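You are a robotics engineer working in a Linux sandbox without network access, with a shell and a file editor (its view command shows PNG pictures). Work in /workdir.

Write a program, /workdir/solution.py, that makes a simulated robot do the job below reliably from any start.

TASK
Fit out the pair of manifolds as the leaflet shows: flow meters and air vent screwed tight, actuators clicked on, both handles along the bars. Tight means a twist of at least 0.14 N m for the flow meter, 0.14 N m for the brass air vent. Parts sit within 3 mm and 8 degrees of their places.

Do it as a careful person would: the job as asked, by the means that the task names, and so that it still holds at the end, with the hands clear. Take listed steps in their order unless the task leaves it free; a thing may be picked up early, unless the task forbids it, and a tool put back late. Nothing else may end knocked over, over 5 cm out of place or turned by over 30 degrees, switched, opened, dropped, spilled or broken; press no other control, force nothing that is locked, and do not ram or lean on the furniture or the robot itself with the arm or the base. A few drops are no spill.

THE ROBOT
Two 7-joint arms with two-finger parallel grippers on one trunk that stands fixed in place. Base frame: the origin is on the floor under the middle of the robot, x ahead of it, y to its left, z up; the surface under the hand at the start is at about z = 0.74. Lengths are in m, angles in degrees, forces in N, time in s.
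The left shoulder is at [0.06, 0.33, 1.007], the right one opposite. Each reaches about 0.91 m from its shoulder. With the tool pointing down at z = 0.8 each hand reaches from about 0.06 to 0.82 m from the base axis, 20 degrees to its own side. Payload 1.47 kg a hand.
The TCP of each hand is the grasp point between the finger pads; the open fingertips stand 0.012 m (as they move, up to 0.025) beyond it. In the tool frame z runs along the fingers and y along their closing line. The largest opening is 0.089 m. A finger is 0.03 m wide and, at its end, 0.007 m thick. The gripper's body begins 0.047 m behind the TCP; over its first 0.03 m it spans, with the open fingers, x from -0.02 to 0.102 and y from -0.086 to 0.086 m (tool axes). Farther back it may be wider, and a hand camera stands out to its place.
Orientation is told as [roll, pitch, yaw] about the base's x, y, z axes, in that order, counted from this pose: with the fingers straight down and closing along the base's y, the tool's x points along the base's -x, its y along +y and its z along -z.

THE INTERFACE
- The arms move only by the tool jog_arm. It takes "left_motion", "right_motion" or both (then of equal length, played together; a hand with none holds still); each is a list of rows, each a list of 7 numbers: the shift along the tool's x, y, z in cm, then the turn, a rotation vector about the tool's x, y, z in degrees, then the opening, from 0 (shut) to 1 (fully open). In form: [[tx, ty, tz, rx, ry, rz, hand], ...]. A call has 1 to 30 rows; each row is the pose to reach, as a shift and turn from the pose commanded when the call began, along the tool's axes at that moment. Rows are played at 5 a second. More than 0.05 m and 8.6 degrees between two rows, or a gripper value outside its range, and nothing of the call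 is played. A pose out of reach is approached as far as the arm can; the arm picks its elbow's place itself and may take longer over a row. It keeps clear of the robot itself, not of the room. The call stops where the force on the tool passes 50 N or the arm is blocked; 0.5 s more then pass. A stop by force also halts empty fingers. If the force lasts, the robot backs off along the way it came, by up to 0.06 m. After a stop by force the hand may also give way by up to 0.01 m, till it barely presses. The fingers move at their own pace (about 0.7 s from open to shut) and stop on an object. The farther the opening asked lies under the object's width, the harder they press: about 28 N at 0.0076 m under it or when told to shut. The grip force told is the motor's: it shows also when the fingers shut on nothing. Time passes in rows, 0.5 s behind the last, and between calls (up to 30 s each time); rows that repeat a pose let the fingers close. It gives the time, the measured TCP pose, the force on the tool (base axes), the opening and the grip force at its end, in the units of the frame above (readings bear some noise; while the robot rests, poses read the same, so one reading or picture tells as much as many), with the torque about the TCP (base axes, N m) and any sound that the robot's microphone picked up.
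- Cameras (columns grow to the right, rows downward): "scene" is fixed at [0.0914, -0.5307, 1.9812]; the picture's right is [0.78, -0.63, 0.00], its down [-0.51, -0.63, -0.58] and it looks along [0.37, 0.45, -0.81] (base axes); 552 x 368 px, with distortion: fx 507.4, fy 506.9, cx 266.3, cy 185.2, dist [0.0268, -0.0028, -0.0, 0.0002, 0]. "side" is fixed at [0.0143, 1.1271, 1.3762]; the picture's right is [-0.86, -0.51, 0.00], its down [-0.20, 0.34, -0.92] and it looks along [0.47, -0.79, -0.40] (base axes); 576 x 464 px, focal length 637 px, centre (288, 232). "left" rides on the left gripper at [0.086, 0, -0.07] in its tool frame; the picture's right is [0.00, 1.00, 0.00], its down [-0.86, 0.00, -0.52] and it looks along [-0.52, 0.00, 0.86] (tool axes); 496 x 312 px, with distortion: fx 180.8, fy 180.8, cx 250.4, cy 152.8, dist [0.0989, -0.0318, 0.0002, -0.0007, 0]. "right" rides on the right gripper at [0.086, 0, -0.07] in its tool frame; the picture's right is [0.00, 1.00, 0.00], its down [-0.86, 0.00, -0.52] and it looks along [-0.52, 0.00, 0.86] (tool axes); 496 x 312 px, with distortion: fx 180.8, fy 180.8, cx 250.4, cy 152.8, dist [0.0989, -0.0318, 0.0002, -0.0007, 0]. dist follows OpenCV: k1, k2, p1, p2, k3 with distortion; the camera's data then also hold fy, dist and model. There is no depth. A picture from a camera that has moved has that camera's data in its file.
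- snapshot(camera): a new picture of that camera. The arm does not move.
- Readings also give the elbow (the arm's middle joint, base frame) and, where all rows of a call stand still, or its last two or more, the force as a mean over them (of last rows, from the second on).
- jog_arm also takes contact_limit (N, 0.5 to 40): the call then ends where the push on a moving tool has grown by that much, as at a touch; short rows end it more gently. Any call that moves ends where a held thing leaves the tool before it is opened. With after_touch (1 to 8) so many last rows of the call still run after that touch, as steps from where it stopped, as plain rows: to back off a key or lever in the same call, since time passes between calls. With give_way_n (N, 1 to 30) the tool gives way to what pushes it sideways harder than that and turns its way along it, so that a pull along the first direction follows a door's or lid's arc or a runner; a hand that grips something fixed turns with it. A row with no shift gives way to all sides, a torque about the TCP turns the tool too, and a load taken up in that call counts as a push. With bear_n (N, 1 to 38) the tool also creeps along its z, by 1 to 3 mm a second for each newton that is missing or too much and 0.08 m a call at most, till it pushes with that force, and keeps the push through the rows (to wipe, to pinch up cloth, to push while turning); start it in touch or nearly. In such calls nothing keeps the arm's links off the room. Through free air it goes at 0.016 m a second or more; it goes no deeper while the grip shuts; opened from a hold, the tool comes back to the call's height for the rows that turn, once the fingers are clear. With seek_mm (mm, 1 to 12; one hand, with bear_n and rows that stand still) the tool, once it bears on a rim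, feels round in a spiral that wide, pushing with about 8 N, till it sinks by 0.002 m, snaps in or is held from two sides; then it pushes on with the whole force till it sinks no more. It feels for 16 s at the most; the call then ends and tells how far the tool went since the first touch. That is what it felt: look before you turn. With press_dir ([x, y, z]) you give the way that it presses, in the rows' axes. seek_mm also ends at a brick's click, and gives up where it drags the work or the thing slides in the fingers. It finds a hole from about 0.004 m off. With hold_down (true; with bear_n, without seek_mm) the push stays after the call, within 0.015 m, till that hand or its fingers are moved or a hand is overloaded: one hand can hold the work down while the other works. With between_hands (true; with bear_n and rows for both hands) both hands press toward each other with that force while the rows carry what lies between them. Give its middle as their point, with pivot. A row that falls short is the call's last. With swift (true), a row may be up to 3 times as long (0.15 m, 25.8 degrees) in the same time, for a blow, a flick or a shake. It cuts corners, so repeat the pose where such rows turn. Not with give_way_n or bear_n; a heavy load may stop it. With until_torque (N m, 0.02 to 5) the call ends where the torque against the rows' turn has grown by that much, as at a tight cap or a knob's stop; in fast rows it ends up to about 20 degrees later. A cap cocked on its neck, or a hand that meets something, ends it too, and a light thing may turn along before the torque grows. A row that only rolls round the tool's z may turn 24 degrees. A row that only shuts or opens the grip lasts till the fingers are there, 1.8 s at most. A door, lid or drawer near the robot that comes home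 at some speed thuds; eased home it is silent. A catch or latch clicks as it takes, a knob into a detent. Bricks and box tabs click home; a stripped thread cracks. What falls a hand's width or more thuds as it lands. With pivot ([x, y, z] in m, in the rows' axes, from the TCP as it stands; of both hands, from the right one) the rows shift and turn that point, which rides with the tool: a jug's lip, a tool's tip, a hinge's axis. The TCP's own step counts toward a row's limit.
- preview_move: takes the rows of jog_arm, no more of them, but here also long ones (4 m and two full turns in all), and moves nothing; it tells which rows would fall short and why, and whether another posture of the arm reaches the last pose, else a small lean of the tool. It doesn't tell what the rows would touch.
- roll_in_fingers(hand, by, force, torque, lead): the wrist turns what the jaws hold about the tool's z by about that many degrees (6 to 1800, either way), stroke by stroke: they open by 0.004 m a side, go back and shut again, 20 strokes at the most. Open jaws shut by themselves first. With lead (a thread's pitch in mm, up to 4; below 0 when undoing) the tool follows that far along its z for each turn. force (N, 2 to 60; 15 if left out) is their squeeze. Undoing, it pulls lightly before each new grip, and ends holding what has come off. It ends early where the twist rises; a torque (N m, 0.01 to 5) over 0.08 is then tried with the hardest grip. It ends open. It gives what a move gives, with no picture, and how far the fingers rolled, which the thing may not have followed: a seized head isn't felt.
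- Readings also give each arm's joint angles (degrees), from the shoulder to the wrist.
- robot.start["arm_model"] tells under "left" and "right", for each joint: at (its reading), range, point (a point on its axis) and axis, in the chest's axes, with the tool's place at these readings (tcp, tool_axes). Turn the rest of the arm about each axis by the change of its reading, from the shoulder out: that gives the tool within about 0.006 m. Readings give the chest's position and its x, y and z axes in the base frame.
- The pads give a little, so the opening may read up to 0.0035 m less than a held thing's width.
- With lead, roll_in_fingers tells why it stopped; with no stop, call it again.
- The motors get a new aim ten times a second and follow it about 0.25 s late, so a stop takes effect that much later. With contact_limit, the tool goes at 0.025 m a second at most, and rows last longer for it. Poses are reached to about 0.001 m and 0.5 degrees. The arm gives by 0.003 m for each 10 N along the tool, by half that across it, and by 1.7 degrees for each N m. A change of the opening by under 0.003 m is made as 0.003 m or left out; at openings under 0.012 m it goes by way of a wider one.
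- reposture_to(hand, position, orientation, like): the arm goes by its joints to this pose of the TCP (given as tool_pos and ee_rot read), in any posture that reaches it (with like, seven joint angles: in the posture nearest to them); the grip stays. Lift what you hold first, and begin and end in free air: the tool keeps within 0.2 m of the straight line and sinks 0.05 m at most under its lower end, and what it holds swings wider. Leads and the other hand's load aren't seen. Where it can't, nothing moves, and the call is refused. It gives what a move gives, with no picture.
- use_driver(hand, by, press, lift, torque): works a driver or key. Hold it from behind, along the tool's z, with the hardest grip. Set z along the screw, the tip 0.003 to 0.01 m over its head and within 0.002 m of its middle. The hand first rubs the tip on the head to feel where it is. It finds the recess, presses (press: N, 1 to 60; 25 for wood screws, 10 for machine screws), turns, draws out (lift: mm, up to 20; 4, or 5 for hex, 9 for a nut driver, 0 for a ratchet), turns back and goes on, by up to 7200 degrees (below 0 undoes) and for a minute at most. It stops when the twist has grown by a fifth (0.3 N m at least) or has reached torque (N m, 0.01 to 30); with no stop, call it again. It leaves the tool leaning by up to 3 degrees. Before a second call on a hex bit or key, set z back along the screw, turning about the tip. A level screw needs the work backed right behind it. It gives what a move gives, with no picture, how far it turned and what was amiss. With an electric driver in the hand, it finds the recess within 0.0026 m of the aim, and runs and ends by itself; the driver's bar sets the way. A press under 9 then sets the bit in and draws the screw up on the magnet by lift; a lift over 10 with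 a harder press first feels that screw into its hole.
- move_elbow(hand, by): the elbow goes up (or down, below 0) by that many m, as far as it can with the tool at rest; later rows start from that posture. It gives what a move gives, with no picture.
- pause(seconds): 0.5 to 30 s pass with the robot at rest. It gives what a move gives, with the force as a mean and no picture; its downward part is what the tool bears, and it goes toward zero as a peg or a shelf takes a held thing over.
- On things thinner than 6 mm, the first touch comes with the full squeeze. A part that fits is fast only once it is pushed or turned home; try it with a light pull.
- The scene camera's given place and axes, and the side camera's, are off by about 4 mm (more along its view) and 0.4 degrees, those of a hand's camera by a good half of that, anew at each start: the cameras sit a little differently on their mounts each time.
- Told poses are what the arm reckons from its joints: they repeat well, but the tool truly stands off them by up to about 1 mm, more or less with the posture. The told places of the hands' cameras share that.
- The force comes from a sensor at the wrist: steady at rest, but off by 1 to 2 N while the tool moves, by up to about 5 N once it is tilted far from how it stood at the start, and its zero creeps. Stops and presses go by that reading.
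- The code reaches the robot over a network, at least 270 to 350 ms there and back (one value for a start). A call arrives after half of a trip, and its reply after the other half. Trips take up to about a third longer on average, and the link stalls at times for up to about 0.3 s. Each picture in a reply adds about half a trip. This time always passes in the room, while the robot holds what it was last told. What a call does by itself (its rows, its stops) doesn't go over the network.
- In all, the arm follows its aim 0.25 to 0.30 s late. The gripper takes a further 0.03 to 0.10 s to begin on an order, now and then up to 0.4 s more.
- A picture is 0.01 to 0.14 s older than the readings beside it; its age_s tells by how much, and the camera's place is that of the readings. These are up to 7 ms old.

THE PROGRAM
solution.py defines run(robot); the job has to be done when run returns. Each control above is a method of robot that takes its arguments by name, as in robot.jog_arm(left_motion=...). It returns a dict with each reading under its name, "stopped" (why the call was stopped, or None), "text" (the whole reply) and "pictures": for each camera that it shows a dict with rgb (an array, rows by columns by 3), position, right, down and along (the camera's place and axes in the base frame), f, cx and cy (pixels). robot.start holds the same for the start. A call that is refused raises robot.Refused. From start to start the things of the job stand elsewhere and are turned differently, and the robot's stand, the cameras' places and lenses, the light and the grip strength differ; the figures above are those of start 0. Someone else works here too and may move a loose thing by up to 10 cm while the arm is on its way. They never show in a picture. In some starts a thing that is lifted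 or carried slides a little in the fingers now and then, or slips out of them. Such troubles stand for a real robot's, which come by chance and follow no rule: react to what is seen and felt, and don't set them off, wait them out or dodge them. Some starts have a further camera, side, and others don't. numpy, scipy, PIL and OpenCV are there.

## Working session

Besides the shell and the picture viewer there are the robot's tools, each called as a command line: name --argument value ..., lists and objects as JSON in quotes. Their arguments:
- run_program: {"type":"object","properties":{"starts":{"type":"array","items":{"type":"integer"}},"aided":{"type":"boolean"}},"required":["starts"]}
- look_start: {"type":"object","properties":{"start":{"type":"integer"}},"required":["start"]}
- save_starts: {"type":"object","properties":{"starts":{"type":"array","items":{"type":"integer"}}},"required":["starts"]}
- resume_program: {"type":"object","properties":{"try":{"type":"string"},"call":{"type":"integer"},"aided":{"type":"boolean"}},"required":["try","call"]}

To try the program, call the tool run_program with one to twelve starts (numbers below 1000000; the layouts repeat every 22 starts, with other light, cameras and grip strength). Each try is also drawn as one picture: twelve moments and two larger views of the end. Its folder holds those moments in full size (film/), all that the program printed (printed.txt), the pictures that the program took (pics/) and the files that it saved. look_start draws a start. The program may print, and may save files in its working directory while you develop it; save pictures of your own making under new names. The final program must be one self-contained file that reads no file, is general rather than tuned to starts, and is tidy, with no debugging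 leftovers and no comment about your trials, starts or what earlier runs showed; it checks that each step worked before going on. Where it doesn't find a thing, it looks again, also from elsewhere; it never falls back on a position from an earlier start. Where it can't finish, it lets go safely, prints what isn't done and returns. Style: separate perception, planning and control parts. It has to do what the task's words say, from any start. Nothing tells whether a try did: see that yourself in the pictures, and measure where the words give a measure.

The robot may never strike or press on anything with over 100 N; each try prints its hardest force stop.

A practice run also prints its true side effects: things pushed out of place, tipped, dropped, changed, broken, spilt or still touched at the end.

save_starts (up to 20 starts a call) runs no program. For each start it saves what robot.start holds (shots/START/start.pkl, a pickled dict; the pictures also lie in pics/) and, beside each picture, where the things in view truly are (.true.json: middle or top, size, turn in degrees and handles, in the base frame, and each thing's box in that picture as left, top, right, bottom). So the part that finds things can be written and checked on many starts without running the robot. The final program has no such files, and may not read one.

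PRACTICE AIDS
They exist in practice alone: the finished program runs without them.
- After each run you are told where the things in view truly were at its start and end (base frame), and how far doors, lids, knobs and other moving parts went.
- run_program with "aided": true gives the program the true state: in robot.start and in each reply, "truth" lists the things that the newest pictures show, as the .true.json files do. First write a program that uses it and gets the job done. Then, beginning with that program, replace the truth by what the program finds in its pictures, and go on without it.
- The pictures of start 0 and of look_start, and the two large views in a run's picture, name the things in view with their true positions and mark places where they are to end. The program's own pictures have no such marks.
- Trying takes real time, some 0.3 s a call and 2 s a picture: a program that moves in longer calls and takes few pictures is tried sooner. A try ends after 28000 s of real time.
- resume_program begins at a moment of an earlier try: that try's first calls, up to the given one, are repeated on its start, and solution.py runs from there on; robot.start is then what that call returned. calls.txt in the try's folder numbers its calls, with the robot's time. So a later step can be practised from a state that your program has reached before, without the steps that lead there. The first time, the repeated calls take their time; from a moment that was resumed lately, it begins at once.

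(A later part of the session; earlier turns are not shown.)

```bash
cd /workdir; wc -l dev/src/*.py dev/*.py; cat dev/src/00_head.py dev/src/10_solids.py dev/src/15_models.py
```

```text
    95 dev/src/00_head.py
   158 dev/src/10_solids.py
   182 dev/src/15_models.py
    47 dev/src/17_slots.py
   179 dev/src/20_view.py
    81 dev/src/25_manifold.py
   128 dev/src/30_sketch.py
   147 dev/src/35_scene.py
    39 dev/src/38_closeups.py
   167 dev/src/40_reach.py
   336 dev/src/45_plan.py
   203 dev/src/50_arm.py
   264 dev/src/60_job.py
    48 dev/base.py
    19 dev/brief.py
    11 dev/build.py
    33 dev/cam.py
    29 dev/e1.py
    18 dev/e10.py
    17 dev/e11.py
    24 dev/e12.py
    32 dev/e2.py
    23 dev/e20.py
    13 dev/e21.py
    13 dev/e22.py
    23 dev/e23.py
    34 dev/e3.py
    33 dev/e4.py
    29 dev/e5.py
    31 dev/e6.py
    22 dev/e7.py
    52 dev/e8.py
    15 dev/e9.py
     5 dev/ed.py
    60 dev/lib.py
    23 dev/mont.py
    41 dev/plain.py
   109 dev/spy.py
    50 dev/x.py
  2833 total
"""Fit out a pair of heating manifolds as their leaflet shows.

The file has five parts: shapes (what the things look like), perception,
planning, control and the job itself. Lengths are in metres and angles in
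degrees unless a name says otherwise.
"""
from dataclasses import dataclass, field, replace
from functools import cached_property, lru_cache, partial
from itertools import product

import cv2
import numpy as np
from scipy.ndimage import map_coordinates
from scipy.optimize import least_squares
from scipy.spatial.transform import Rotation

MM = 0.001
TABLE_Z = 0.74
UP = np.array([0.0, 0.0, 1.0])
TOOL_DOWN = np.diag([-1.0, 1.0, -1.0])


def turn_about(vector):
    """Rotation matrix of a rotation vector."""
    return cv2.Rodrigues(np.radians(np.asarray(vector, float)))[0]


def turn(axis, degrees):
    """Rotation matrix about the coordinate axis x, y or z."""
    return turn_about([degrees * (axis == name) for name in "xyz"])


def turn_vector(matrix):
    return Rotation.from_matrix(matrix).as_rotvec(degrees=True)


def squared(columns):
    """The rotation matrix nearest to three roughly perpendicular unit vectors."""
    u, _, vt = np.linalg.svd(np.array(columns, float).T)
    return u @ vt


def wrap(degrees, period=360.0):
    """The equivalent angle that lies nearest to zero."""
    return (degrees + period / 2) % period - period / 2


def bearing(vector):
    """Direction of a vector seen from above."""
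    return float(np.degrees(np.arctan2(vector[1], vector[0])))


@dataclass(frozen=True)
class Pose:
    """A rigid placement: an origin and a matrix whose columns are the axes."""
    at: np.ndarray
    axes: np.ndarray = field(default_factory=lambda: np.eye(3))

    @staticmethod
    def upright(x, y, z, yaw=0.0):
        return Pose(np.array([x, y, z], float), turn("z", yaw))

    def apply(self, points):
        return np.asarray(points) @ self.axes.T + self.at

    def local(self, points):
        return (np.asarray(points) - self.at) @ self.axes

    def __matmul__(self, other):
        return Pose(self.apply(other.at), self.axes @ other.axes)

    def inverse(self):
        return Pose(-self.at @ self.axes, self.axes.T)

    def moved(self, shift):
        return Pose(self.at + np.asarray(shift), self.axes)

    def spun(self, rotation, about):
        """This pose after a rotation about a point, both in the outer frame."""
        return Pose(about + rotation @ (self.at - about), rotation @ self.axes)

    def raised(self, height):
        return self.moved(UP * height)

    @property
    def yaw(self):
        return bearing(self.axes[:, 0])

    @property
    def tilt(self):
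        return float(np.degrees(np.arccos(np.clip(self.axes[2, 2], -1, 1))))


ORIGIN = Pose(np.zeros(3))


# ======================================================================
# Shapes
# ======================================================================

CORNERS = np.array(list(product((-1.0, 1.0), repeat=3)))


def slab_span(origin, direction, half):
    """Ray parameters between which a coordinate lies within half of zero."""
    direction = np.where(np.abs(direction) < 1e-12, 1e-12, direction)
    a, b = (-half - origin) / direction, (half - origin) / direction
    return np.minimum(a, b), np.maximum(a, b)


def circle_span(origin, directions, radius):
    """Ray parameters between which rays are within radius of the z axis."""
    a = (directions[:, :2] ** 2).sum(1) + 1e-18
    b = directions[:, :2] @ origin[:2]
    disc = b * b - a * (origin[:2] @ origin[:2] - radius ** 2)
    root = np.sqrt(np.maximum(disc, 0))
    return (np.where(disc > 0, (-b - root) / a, np.inf),
            np.where(disc > 0, (-b + root) / a, -np.inf))


def circle(radius, z, step):
    angle = np.linspace(0, 2 * np.pi, max(8, int(2 * np.pi * radius / step)), endpoint=False)
    return np.c_[radius * np.cos(angle), radius * np.sin(angle), np.full_like(angle, z)]


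class Tube:
    """A cylinder along z, possibly bored. Sizes are given in millimetres.

    edges names the outlines that are crisp enough to measure by: t for the
    top rim, b for the bottom rim, s for the sides and i for the bore's rim.
    """

    def __init__(self, radius, z0, z1, colour, edges="", bore=0.0, at=(0, 0)):
        self.half = np.array([radius, radius, (z1 - z0) / 2]) * MM
        self.pose = Pose(np.array([at[0], at[1], (z0 + z1) / 2]) * MM)
        self.bore, self.colour, self.edges = bore * MM, colour, edges

    def first_hit(self, origin, directions, grow=0.0):
        origin = origin - self.pose.at
        near, far = slab_span(origin[2], directions[:, 2], self.half[2] + grow)
        enter, leave = circle_span(origin, directions, self.half[0] + grow)
        near, far = np.maximum(near, enter), np.minimum(far, leave)
        if self.bore:
            enter, leave = circle_span(origin, directions, self.bore - grow)
            near = np.where((enter <= near) & (near < leave), leave, near)
        return np.where((near < far) & (far > 0), near, np.inf)

    def distance(self, points):
        points = points - self.pose.at
        out = np.hypot(points[..., 0], points[..., 1]) - self.half[0]
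        up = np.abs(points[..., 2]) - self.half[2]
        return np.hypot(np.maximum(out, 0), np.maximum(up, 0)) + np.minimum(np.maximum(out, up), 0)

    def outline(self, eye, step):
        """Points on the measurable outlines and the outlines' directions there."""
        radius, _, top = self.half
        points, tangents = [np.zeros((0, 3))], [np.zeros((0, 3))]
        for key, size, z in (("t", radius, top), ("b", radius, -top), ("i", self.bore, top)):
            if key in self.edges:
                points.append(circle(size, z, step))
                tangents.append(np.cross(UP, points[-1]) / size)
        eye = eye - self.pose.at
        away = np.hypot(eye[0], eye[1])
        if "s" in self.edges and away > radius * 1.2:
            z = np.arange(step / 2 - top, top, step)
            for side in (-1, 1):
                angle = np.arctan2(eye[1], eye[0]) + side * np.arccos(radius / away)
                points.append(np.c_[np.tile(radius * np.array([np.cos(angle), np.sin(angle)]), (len(z), 1)), z])
                tangents.append(np.tile(UP, (len(z), 1)))
        return np.vstack(points) + self.pose.at, np.vstack(tangents)

    def surface(self, step):
        """Points that cover the wall."""
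        radius, _, top = self.half
        levels = np.linspace(-top, top, int(np.ceil(2 * top / step)) + 1)
        return np.vstack([circle(radius, z, step) for z in levels]) + self.pose.at


class Box:
    """A box between limits given in millimetres, pitched or rolled about its middle.

    edges is t to measure by the top face's outline and a for all edges.
    """

    def __init__(self, xs, ys, zs, colour, edges="", pitch=0.0, roll=0.0):
        limits = np.sort(np.array([xs, ys, zs], float), axis=1) * MM
        self.half = (limits[:, 1] - limits[:, 0]) / 2
        self.pose = Pose(limits.mean(1), turn_about([roll, pitch, 0]))
        self.colour, self.edges = colour, edges

    def first_hit(self, origin, directions, grow=0.0):
        near, far = slab_span(self.pose.local(origin), directions @ self.pose.axes, self.half + grow)
        near, far = near.max(1), far.min(1)
        return np.where((near < far) & (far > 0), near, np.inf)

    def distance(self, points):
        out = np.abs(self.pose.local(points)) - self.half
        return np.linalg.norm(np.maximum(out, 0), axis=-1) + np.minimum(out.max(-1), 0)

    def outline(self, eye, step):
        """Points on the measurable edges and the edges' directions there."""
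        points, tangents = [np.zeros((0, 3))], [np.zeros((0, 3))]
        for axis, signs in product(range(3), product((-1.0, 1.0), repeat=2)):
            middle = np.insert(signs, axis, 0) * self.half
            if self.edges == "a" or middle[2] > 0:
                count = max(1, int(2 * self.half[axis] / step))
                run = ((np.arange(count) + 0.5) / count * 2 - 1) * self.half[axis]
                points.append(middle + np.outer(run, np.eye(3)[axis]))
                tangents.append(np.tile(np.eye(3)[axis], (count, 1)))
        return self.pose.apply(np.vstack(points)), np.vstack(tangents) @ self.pose.axes.T

    def surface(self, step):
        """Points that cover the faces."""
        runs = [np.linspace(-h, h, int(np.ceil(2 * h / step)) + 1) for h in self.half]
        grid = np.stack(np.meshgrid(*runs, indexing="ij"), -1).reshape(-1, 3)
        return self.pose.apply(grid[(np.abs(grid) >= self.half - 1e-9).any(1)])


@dataclass(frozen=True)
class Body:
    """Solids at a pose."""
    solids: list
    pose: Pose

    def hits(self, eye, directions, grow=0.0):
        """For each solid and ray, the ray parameter of the first hit."""
        eye, directions = self.pose.local(eye), directions @ self.pose.axes
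        return np.array([solid.first_hit(eye, directions, grow) for solid in self.solids])

    def hides(self, eye, points, grow):
        return (self.hits(eye, points - eye, grow) < 1).any(0)

    def distance(self, points):
        points = self.pose.local(points)
        return np.min([solid.distance(points) for solid in self.solids], axis=0)

    def outline(self, eye, step):
        """Unhidden outline points and their directions, in the body's frame."""
        parts = [solid.outline(self.pose.local(eye), step) for solid in self.solids if solid.edges]
        points, tangents = (np.vstack(column) for column in zip(*parts))
        seen = ~self.hides(eye, self.pose.apply(points), -0.3 * MM)
        return points[seen], tangents[seen]

    def corners(self):
        """The corners of boxes round the solids."""
        return self.pose.apply(np.vstack([solid.pose.apply(CORNERS * solid.half) for solid in self.solids]))

    def surface(self, step):
        return self.pose.apply(np.vstack([solid.surface(step) for solid in self.solids]))

    def pieces(self):
        return [Body([solid], self.pose) for solid in self.solids]



OPEN = 0.0887


def tip_reach(opening):
    """How far the fingertips stand beyond the TCP; they swing on a parallel linkage."""
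    return float(np.sqrt(0.055 ** 2 - (opening / 2 - 0.0089) ** 2)) - 0.03004


def finger_solids(opening):
    """The fingers and their links in the tool frame."""
    gap, tip, solids = opening / 2 / MM, tip_reach(opening) / MM, []
    knuckle = np.array([gap + 12, tip - 47])
    elbow = np.array([np.interp(gap, (0, 24, 44), (45, 66, 79)), np.interp(gap, (0, 24, 44), (-43, -52, -66))])
    (y, z), length = (knuckle + elbow) / 2, np.linalg.norm(elbow - knuckle) / 2
    for side in (-1, 1):
        solids += [Box((-15.5, 15.5), (side * gap, side * (gap + 7)), (tip - 40, tip), "dark"),
                   Box((-7.5, 7.5), (side * gap, side * (gap + 13.5)), (tip - 40, tip - 8), "dark"),
                   Box((-13, 13), (side * (gap + 3), side * (gap + 18)), (tip - 54, tip - 39), "dark"),
                   Box((-13, 13), (side * (gap / 2 + 6), side * (22 + 0.8 * gap)), (-50, tip - 54), "dark"),
                   Box((-6.5, 6.5), (side * (y - length), side * (y + length + 4)), (z - 7, z + 7), "dark",
                       roll=side * bearing(elbow - knuckle)),
                   Box((-6.5, 6.5), (side * 45, side * (elbow[0] + 6)), (elbow[1] - 22, elbow[1] + 2), "dark")]
    return solids


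CAMERA = Pose(np.array([85.5, 0.0, -70.4]) * MM, turn("y", -31.13) @ turn("z", 90))
PALM = Box((-22, 28), (-50, 50), (-60, -47), "pale")
WRIST = [*(Box((-13.5 + 0.16 * z, 24 - 0.1 * z), (-50.5, 50.5), (z, z + 18), "pale") for z in range(-150, -77, 18)),
         Tube(38, -180, -150, "pale"),
         Tube(50, -300, -180, "pale"),
         Box((-56, -25), (-16, 16), (-118, -82), "dark"),
         Box((30, 90), (-6, 6), (-111, -99), "dark", pitch=-30),
         Box((79.5, 103.5), (-12, 12), (-92.5, -68.5), "dark", pitch=-31)]
FOREARM = [Tube(38, -40, 86, "pale"), Box((0, 150), (-36, 36), (-36, 62), "pale")]

FLOW_X, RETURN_X = 50, -50
CIRCUIT_YS = (90, 30, -30, -90)
POCKET_Y, VENT_Y, STEM_Y = -150, -210, 160
BAR_TOPS = {FLOW_X: 92.5, RETURN_X: 67.5}
PORT_TOP, SEAT_TOP, POCKET_HEIGHT, STEM_HEIGHT, BOARD_TOP = 107.0, 90.3, 14.0, 25.3, 12.5


def manifold_solids():
    """The two bars on their board. The origin lies on the table amid the circuits; y runs along the bars."""
    solids = [Box((-94, 94), (-237, 207), (0, BOARD_TOP), "wood")]
    solids += [Tube(4, BOARD_TOP, 14.8, "pale", "t", at=(x, y)) for x in (-82.2, 82.2) for y in (195.5, -225)]
    for y in (*CIRCUIT_YS, VENT_Y):
        solids += [Tube(13.8, BAR_TOPS[FLOW_X], PORT_TOP, "brass", "tsb", 9.5, (FLOW_X, y)),
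                   Tube(9.6, BAR_TOPS[FLOW_X], PORT_TOP - 1.4, None, "i", 8.67, (FLOW_X, y))]
    for y in CIRCUIT_YS:
        solids += [Tube(11.9, 80, SEAT_TOP, "brass", "ts", at=(RETURN_X, y)),
                   Tube(1.86, SEAT_TOP, 95.4, "pale", "t", at=(RETURN_X, y)),
                   Tube(15.8, 74, 78.2, "pale", "t", at=(RETURN_X, y)),
                   Tube(17, 67, 74, "brass", at=(RETURN_X, y))]
    for x, end, colour in ((FLOW_X, -228, "red"), (RETURN_X, -168, "blue")):
        top = BAR_TOPS[x]
        solids += [Box((x - 16, x + 16), (end, 188), (top - 33, top - 0.5), "pale"),
                   Box((x - 13, x + 13), (end - 8, end), (top - 30, top - 3), "brass"),
                   Box((x - 19, x + 19), (104, 117), (top - 36, top + 3), colour),
                   Box((x - 20, x + 20), (178, 194), (top - 35, top + 2), "pale"),
                   *(Box((x - 20, x + 20), (y - 8, y + 8), (BOARD_TOP, top - 33), None) for y in (125, -120)),
                   Tube(11, top - 2, top + 15, "pale", at=(x, STEM_Y)),
                   Box((x - 4.5, x + 4.5), (STEM_Y - 4.5, STEM_Y + 4.5), (top + 15.3, top + STEM_HEIGHT), "brass", "a"),
                   Tube(9.92, top, top + POCKET_HEIGHT, "brass", "tsib", 4.5, (x, POCKET_Y))]
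    return solids


MANIFOLD = manifold_solids()
LEAFLET_STAND = [Box((146, 390), (-254, 223), (72, 90), "wood", "t"),
                 Box((156, 380), (-224, -186), (0, 72), "wood"),
                 Box((156, 380), (155, 193), (0, 72), "wood"),
                 Box((235.7, 241.7), (-226, 196), (73, 379), None, pitch=28)]
RACK_TOP, RACK_HOLE = 22.0, 11.5
NEEDLE = 67.5
RACK = [Box((-125, 125), (-65, 65), (0, RACK_TOP), "wood", "t")]


@dataclass(frozen=True, eq=False)
class Kind:
    """A sort of part. Its frame has the origin at its foot and z along its axis.

    colour is the colour that it is found by. While it stands, the jaws take it
    between the heights of band and read width. tilts are the angles at which
    its axis comes to rest, each with the range from which it settles there.
    Once it has fallen, the jaws take it at the height hold, and across its
    wings if it has a span. It looks the same again after a turn by period
    about its axis; 0 stands for a round part.
    """
    name: str
    count: int
    solids: list
    colour: str
    width: float
    band: tuple
    tilts: tuple
    hold: float
    span: float = 0.0
    period: float = 0.0
    racked: bool = False

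    @cached_property
    def points(self):
        return Body(self.solids, ORIGIN).surface(6 * MM)

    @cached_property
    def mark(self):
        """The middle of its largest piece in its colour."""
        return max((s for s in self.solids if s.colour == self.colour), key=lambda s: s.half.prod()).pose.at

    @cached_property
    def rests(self):
        return [Rest(self, *tilt) for tilt in self.tilts]


@dataclass(frozen=True, eq=False)
class Rest:
    """One way in which a part rests on a level top.

    Its ground frame is upright, on that top, right under where the jaws take the part.
    """
    kind: Kind
    tilt: float
    settles: tuple

    @cached_property
    def pose(self):
        """The part's pose in the ground frame."""
        axes = turn("y", self.tilt) @ turn("z", 90 * bool(self.tilt and self.kind.span))
        return Pose(-np.array([axes[0, 2] * self.kind.hold, 0, (self.kind.points @ axes[2]).min()]), axes)

    @property
    def width(self):
        return self.kind.span if self.tilt and self.kind.span else self.kind.width

    @property
    def band(self):
        height = self.pose.apply(UP * self.kind.hold)[2]
        return (max(0.0, height - 14 * MM), height) if self.tilt else self.kind.band

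    @property
    def round(self):
        """Whether the jaws can take the part from every side."""
        return self.tilt in (0, 180) and not self.kind.span

    def ground(self, pose):
        """The ground frame of a part at a pose."""
        pointer = 0 if self.tilt in (0, 180) else 2
        axes = turn("z", bearing(pose.axes[:, pointer]) - bearing(self.pose.axes[:, pointer]))
        return Pose(pose.apply(UP * self.kind.hold) - axes @ self.pose.apply(UP * self.kind.hold), axes)


def thermometer(colour):
    solids = [Tube(3.5, 0, 14, "pale"), Tube(21, 14, 27, colour, "sb"), Tube(17.3, 26, 27.6, "pale", "t")]
    return Kind(f"{colour} thermometer", 1, solids, colour, 42 * MM, (15 * MM, 27 * MM),
                ((0, (0, 3)), (39, (10, 60)), (90, (80, 102)), (180, (170, 180))), 21 * MM, period=360.0, racked=True)


def handle(colour):
    wings = [Box((side * 8, side * 28), (-3.2, 3.2), (6.5, 21), colour, "a", pitch=-side * 25) for side in (-1, 1)]
    return Kind(f"{colour} handle", 1, [Box((-10, 10), (-10, 10), (0, 16), colour, "a"), *wings], colour, 20 * MM,
                (0, 16 * MM), ((0, (0, 22)), (90, (75, 120)), (180, (178, 180))), 12 * MM, span=58 * MM, period=180.0)


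FLOW_METER = Kind("flow meter", 4,
                  [Tube(7.5, 0, 12, "brass"), Tube(14.2, 12, 19.5, "brass"), Tube(12.3, 19.5, 39, "dark", "ts"),
                   Tube(7.85, 39, 66.5, "pale", "ts"), Tube(6, 66.5, 69, None)],
                  "dark", 24.5 * MM, (20.5 * MM, 40 * MM), ((0, (0, 3)), (93, (86, 100))), 40 * MM, racked=True)
VENT = Kind("air vent", 1,
            [Tube(7.5, 0, 12, "brass", "s"), Tube(12, 12, 21, "brass"), Tube(15.7, 21, 56.6, "brass", "tsb"),
             Tube(10, 56.6, 60, "brass"), Tube(4.9, 60, 67, "dark", "ts")],
            "brass", 31.6 * MM, (24 * MM, 56 * MM), ((0, (0, 3)), (90, (83, 97))), 42 * MM, racked=True)
RING = Kind("lock ring", 4, [Tube(16.6, 0, 14.5, "red", "tsbi", 12.6)],
            "red", 32.8 * MM, (0, 15 * MM), ((0, (0, 40)), (90, (85, 95))), 15 * MM)
ACTUATOR = Kind("actuator", 4,
                [Tube(18, 0, 17.2, None), Tube(21, 17.2, 47.8, "pale", "sb"), Tube(19, 47.8, 51, "pale"),
                 Tube(11, 48, 52.2, "blue", "t")],
                "blue", 41.5 * MM, (19 * MM, 47 * MM), ((0, (0, 18)), (90, (82, 108)), (180, (175, 180))), 36 * MM)
BLUE_THERMOMETER, RED_THERMOMETER = thermometer("blue"), thermometer("red")
BLUE_HANDLE, RED_HANDLE = handle("blue"), handle("red")
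KINDS = (FLOW_METER, VENT, RING, ACTUATOR, BLUE_THERMOMETER, RED_THERMOMETER, BLUE_HANDLE, RED_HANDLE)
```

```bash
cd /workdir; cat dev/src/17_slots.py dev/src/40_reach.py
```

```text
@dataclass(eq=False)
class Slot:
    """The place of one part on the manifold.

    place is the part's final pose in the manifold's frame. The heights count
    from there: at top its foot clears all that it has to pass over, at mouth
    it enters the close fit and at rest it stops, until it is fastened.
    """
    name: str
    kind: Kind
    place: Pose
    top: float
    mouth: float
    rest: float = 0.0
    fastening: str = None
    base: "Slot" = None
    part: "Part" = None
    done: bool = False


def leaflet():
    """The slots in the order of the leaflet's steps."""
    def slot(name, kind, x, y, final, top, mouth, rest, yaw=0, **more):
        heights = ((height - final) * MM for height in (top, mouth, rest))
        return Slot(name, kind, Pose.upright(x * MM, y * MM, final * MM, yaw), *heights, **more)

    def port(name, kind, y):
        return slot(name, kind, FLOW_X, y, 94.7, PORT_TOP, PORT_TOP, 101.0, fastening="thread")

    def sunk(kind, x, y, height, depth, yaw):
        mouth = BAR_TOPS[x] + height
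        return slot(kind.name, kind, x, y, mouth - depth, mouth, mouth, mouth - depth, yaw)

    circuits = list(enumerate(CIRCUIT_YS, 1))
    meters = {n: port(f"flow meter {n}", FLOW_METER, y) for n, y in circuits}
    return [*meters.values(),
            port("air vent", VENT, VENT_Y),
            *(slot(f"lock ring {n}", RING, FLOW_X, y, 115.0, 163.7, 134.7, 115.0, base=meters[n])
              for n, y in circuits[::-1]),
            *(slot(f"actuator {n}", ACTUATOR, RETURN_X, y, 83.0, 95.4, SEAT_TOP, 84.5, fastening="click")
              for n, y in circuits[::-1]),
            sunk(BLUE_THERMOMETER, RETURN_X, POCKET_Y, POCKET_HEIGHT, 12.5, 0),
            sunk(RED_THERMOMETER, FLOW_X, POCKET_Y, POCKET_HEIGHT, 12.5, 0),
            sunk(BLUE_HANDLE, RETURN_X, STEM_Y, STEM_HEIGHT, 9.8, 90),
            sunk(RED_HANDLE, FLOW_X, STEM_Y, STEM_HEIGHT, 9.8, 90)]


# ======================================================================
# Planning
# ======================================================================

ROW_SHIFT, ROW_TURN = 40 * MM, 8.3
STRETCH = (0.25, 0.638)
TWIST_RANGE, TWIST_BIAS = 169, 19
HOME_JOINTS = [0, -20, 0, 125, 0, 75, 0]


def attitude(heading, lean):
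    """Tool axes with the camera on the side of the heading and the fingers leaning that way."""
    return turn("z", heading) @ turn("y", -lean) @ np.diag([1.0, -1.0, -1.0])


def swing_and_heading(axes):
    """Split tool axes into the rotation vector that tilts an upright tool and that tool's heading."""
    x, y, z = axes[:, 2]
    out = np.hypot(x, y)
    swing = np.array([y, -x, 0]) / max(out, 1e-9) * np.degrees(np.arctan2(out, -z))
    return swing, bearing(turn_about(-swing) @ axes[:, 0])


def slant(tool):
    """How far the fingers lean from straight down."""
    return 180 - tool.tilt


def arc(start, axis, first, last):
    """Poses, a row apart, between two angles clockwise of a pose about the vertical through a point."""
    count = max(1, int(np.ceil(abs(last - first) / ROW_TURN)))
    return [start.spun(turn("z", -angle), axis) for angle in np.linspace(first, last, count + 1)[1:]]


class Reach:
    """Where one arm can put its tool, and in what posture. side is 1 for the left arm and -1 for the right one."""

    def __init__(self, model, chest):
        self.told, self.limits = np.array(model["at"]), np.array(model["range"])
        self.points, self.axes = chest.apply(model["point"]), np.array(model["axis"]) @ chest.axes.T
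        self.told_tool = chest @ Pose(np.array(model["tcp"]), squared(model["tool_axes"]))
        self.shoulder, self.side = self.points[0], np.sign(self.points[0, 1])
        self.home = Pose(np.array([0.42, 0.42 * self.side, 1.03]), attitude(0, 0))

    def chain(self, joints):
        """The tool's pose, a point on each joint's axis and those axes."""
        turns = Rotation.from_rotvec(self.axes * (joints - self.told)[:, None], degrees=True).as_matrix()
        moved, points, axes = ORIGIN, [], []
        for point, axis, rotation in zip(self.points, self.axes, turns):
            points.append(moved.apply(point))
            axes.append(moved.axes @ axis)
            moved = moved @ Pose(point - rotation @ point, rotation)
        return moved @ self.told_tool, np.array(points), np.array(axes)

    def follow(self, joints, poses):
        """The joint angles at each of some poses, which the arm reaches by the least change of its joints."""
        for pose in poses:
            tool, points, axes = self.chain(joints)
            slopes = np.vstack([np.cross(axes, tool.at - points).T, axes.T])
            miss = np.r_[pose.at - tool.at, cv2.Rodrigues(pose.axes @ tool.axes.T)[0][:, 0]]
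            joints = joints + np.degrees(slopes.T @ np.linalg.solve(slopes @ slopes.T + 1e-5 * np.eye(6), miss))
            yield joints

    def posture(self, joints, *corners):
        """The joint angles after gliding through some poses."""
        for corner in corners:
            *_, joints = self.follow(joints, [*self.glide(self.chain(joints)[0], corner), corner])
        return joints

    def gate(self, lean):
        """A free pose straight ahead of the shoulder. There the lean can change without flipping the wrist."""
        return Pose(self.shoulder + [0.56, 0, -0.02], attitude(0, lean))

    @lru_cache(maxsize=None)
    def gate_posture(self, lean):
        return self.posture(np.array(HOME_JOINTS, float), self.gate(lean))

    def sound(self, joints):
        """Whether a posture has the elbow bent, the wrist unflipped and room in the joints that bend."""
        room = np.minimum(joints - self.limits[:, 0], self.limits[:, 1] - joints)
        return joints[3] > 38 and abs(joints[4]) < 115 and room[1::2].min() > 4

    def forearm(self, joints):
        """The forearm's frame at the wrist: z along the axis that the wrist bends about, x toward the elbow."""
        _, points, axes = self.chain(joints)
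        back = axes[4] * np.sign(axes[4] @ (points[3] - points[5]))
        return Pose(points[5], np.c_[back, np.cross(axes[5], back), axes[5]])

    def azimuth(self, point):
        return bearing(point - self.shoulder)

    def twist(self, point, heading):
        """How far the wrist is wound. It goes farther toward the other arm, where the elbow swings out to help."""
        return wrap(heading - self.azimuth(point) + self.side * TWIST_BIAS) - self.side * TWIST_BIAS

    def stretch(self, tool):
        """The distance from the shoulder to the wrist."""
        pointing = tool.axes[:, 2]
        flange = tool.at - 0.247 * pointing - self.shoulder
        across = flange - (flange @ pointing) * pointing
        return np.linalg.norm(flange - 0.076 * across / np.linalg.norm(across))

    def strain(self, tool, slack=0.0):
        """A cost that grows toward the limits of the joints and is infinite beyond them."""
        stretch = self.stretch(tool) - slack
        if not STRETCH[0] < stretch < STRETCH[1]:
            return np.inf
        swing, heading = swing_and_heading(tool.axes)
        twist = self.twist(tool.at, heading)
        if abs(twist + self.side * TWIST_BIAS) > TWIST_RANGE - np.linalg.norm(swing) / 2 + slack / MM:
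            return np.inf
        return (twist / 150) ** 2 + 2 * ramp(stretch, 0.59, STRETCH[1]) ** 2

    def inward(self, tool, distance):
        """A pose drawn level toward the shoulder."""
        return tool.moved(-distance * turn("z", self.azimuth(tool.at))[:, 0])

    def within(self, tool):
        """A pose, drawn in as far as it takes to reach it."""
        return self.inward(tool, 1.2 * max(0.0, self.stretch(tool) - STRETCH[1] + 10 * MM))

    def glide(self, start, goal, step=ROW_SHIFT):
        """Poses in a straight line, a row apart, along which the wrist does not wind up."""
        ends = []
        for tool in (start, goal):
            swing, heading = swing_and_heading(tool.axes)
            ends.append(np.r_[tool.at, swing, self.azimuth(tool.at) + self.twist(tool.at, heading)])
        change = ends[1] - ends[0]
        count = max(np.linalg.norm(change[:3]) / step, (np.linalg.norm(change[3:6]) + abs(change[6])) / ROW_TURN, 1)
        return [Pose(values[:3], turn_about(values[3:6]) @ attitude(values[6], 0))
                for values in np.linspace(*ends, int(np.ceil(count)) + 1)[1:]]


@lru_cache(maxsize=32)
def hand_cloud(opening):
    """Points that cover the hand, in the tool frame."""
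    return np.vstack([Body([solid], ORIGIN).surface(6 * MM if solid.colour == "dark" else 9 * MM)
                      for solid in (*finger_solids(opening), PALM, *WRIST)])


FOREARM_CLOUD = Body(FOREARM, ORIGIN).surface(12 * MM)


class Room:
    """The distance to the nearest body, kept on a grid for quick tests of clearance."""
    STEP, FAR = 4 * MM, 24 * MM
    LOW, HIGH = np.array([0.28, -0.72, TABLE_Z]), np.array([1.08, 0.82, 1.18])

    def __init__(self, bodies, base=None):
        shape = ((self.HIGH - self.LOW) / self.STEP).astype(int)
        self.grid = base.grid.copy() if base else np.full(shape, self.FAR, np.float32)
        for piece in (piece for body in bodies for piece in body.pieces()):
            corners = piece.corners()
            low, high = (np.clip((limit - self.LOW) / self.STEP + 1, 0, shape).astype(int)
                         for limit in (corners.min(0) - self.FAR, corners.max(0) + self.FAR))
            window = tuple(slice(a, b) for a, b in zip(low, high))
            nodes = np.moveaxis(np.mgrid[window], 0, -1) * self.STEP + self.LOW
            self.grid[window] = np.minimum(self.grid[window], piece.distance(nodes))

    def clearance(self, cloud, tool, floor=TABLE_Z + 1.5 * MM):
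        """The least gap between the bodies and a cloud at a pose; nil if it reaches below the floor."""
        points = tool.apply(cloud)
        if points[:, 2].min() < floor:
            return 0.0
        return map_coordinates(self.grid, ((points - self.LOW) / self.STEP).T, order=1, mode="nearest").min()
```

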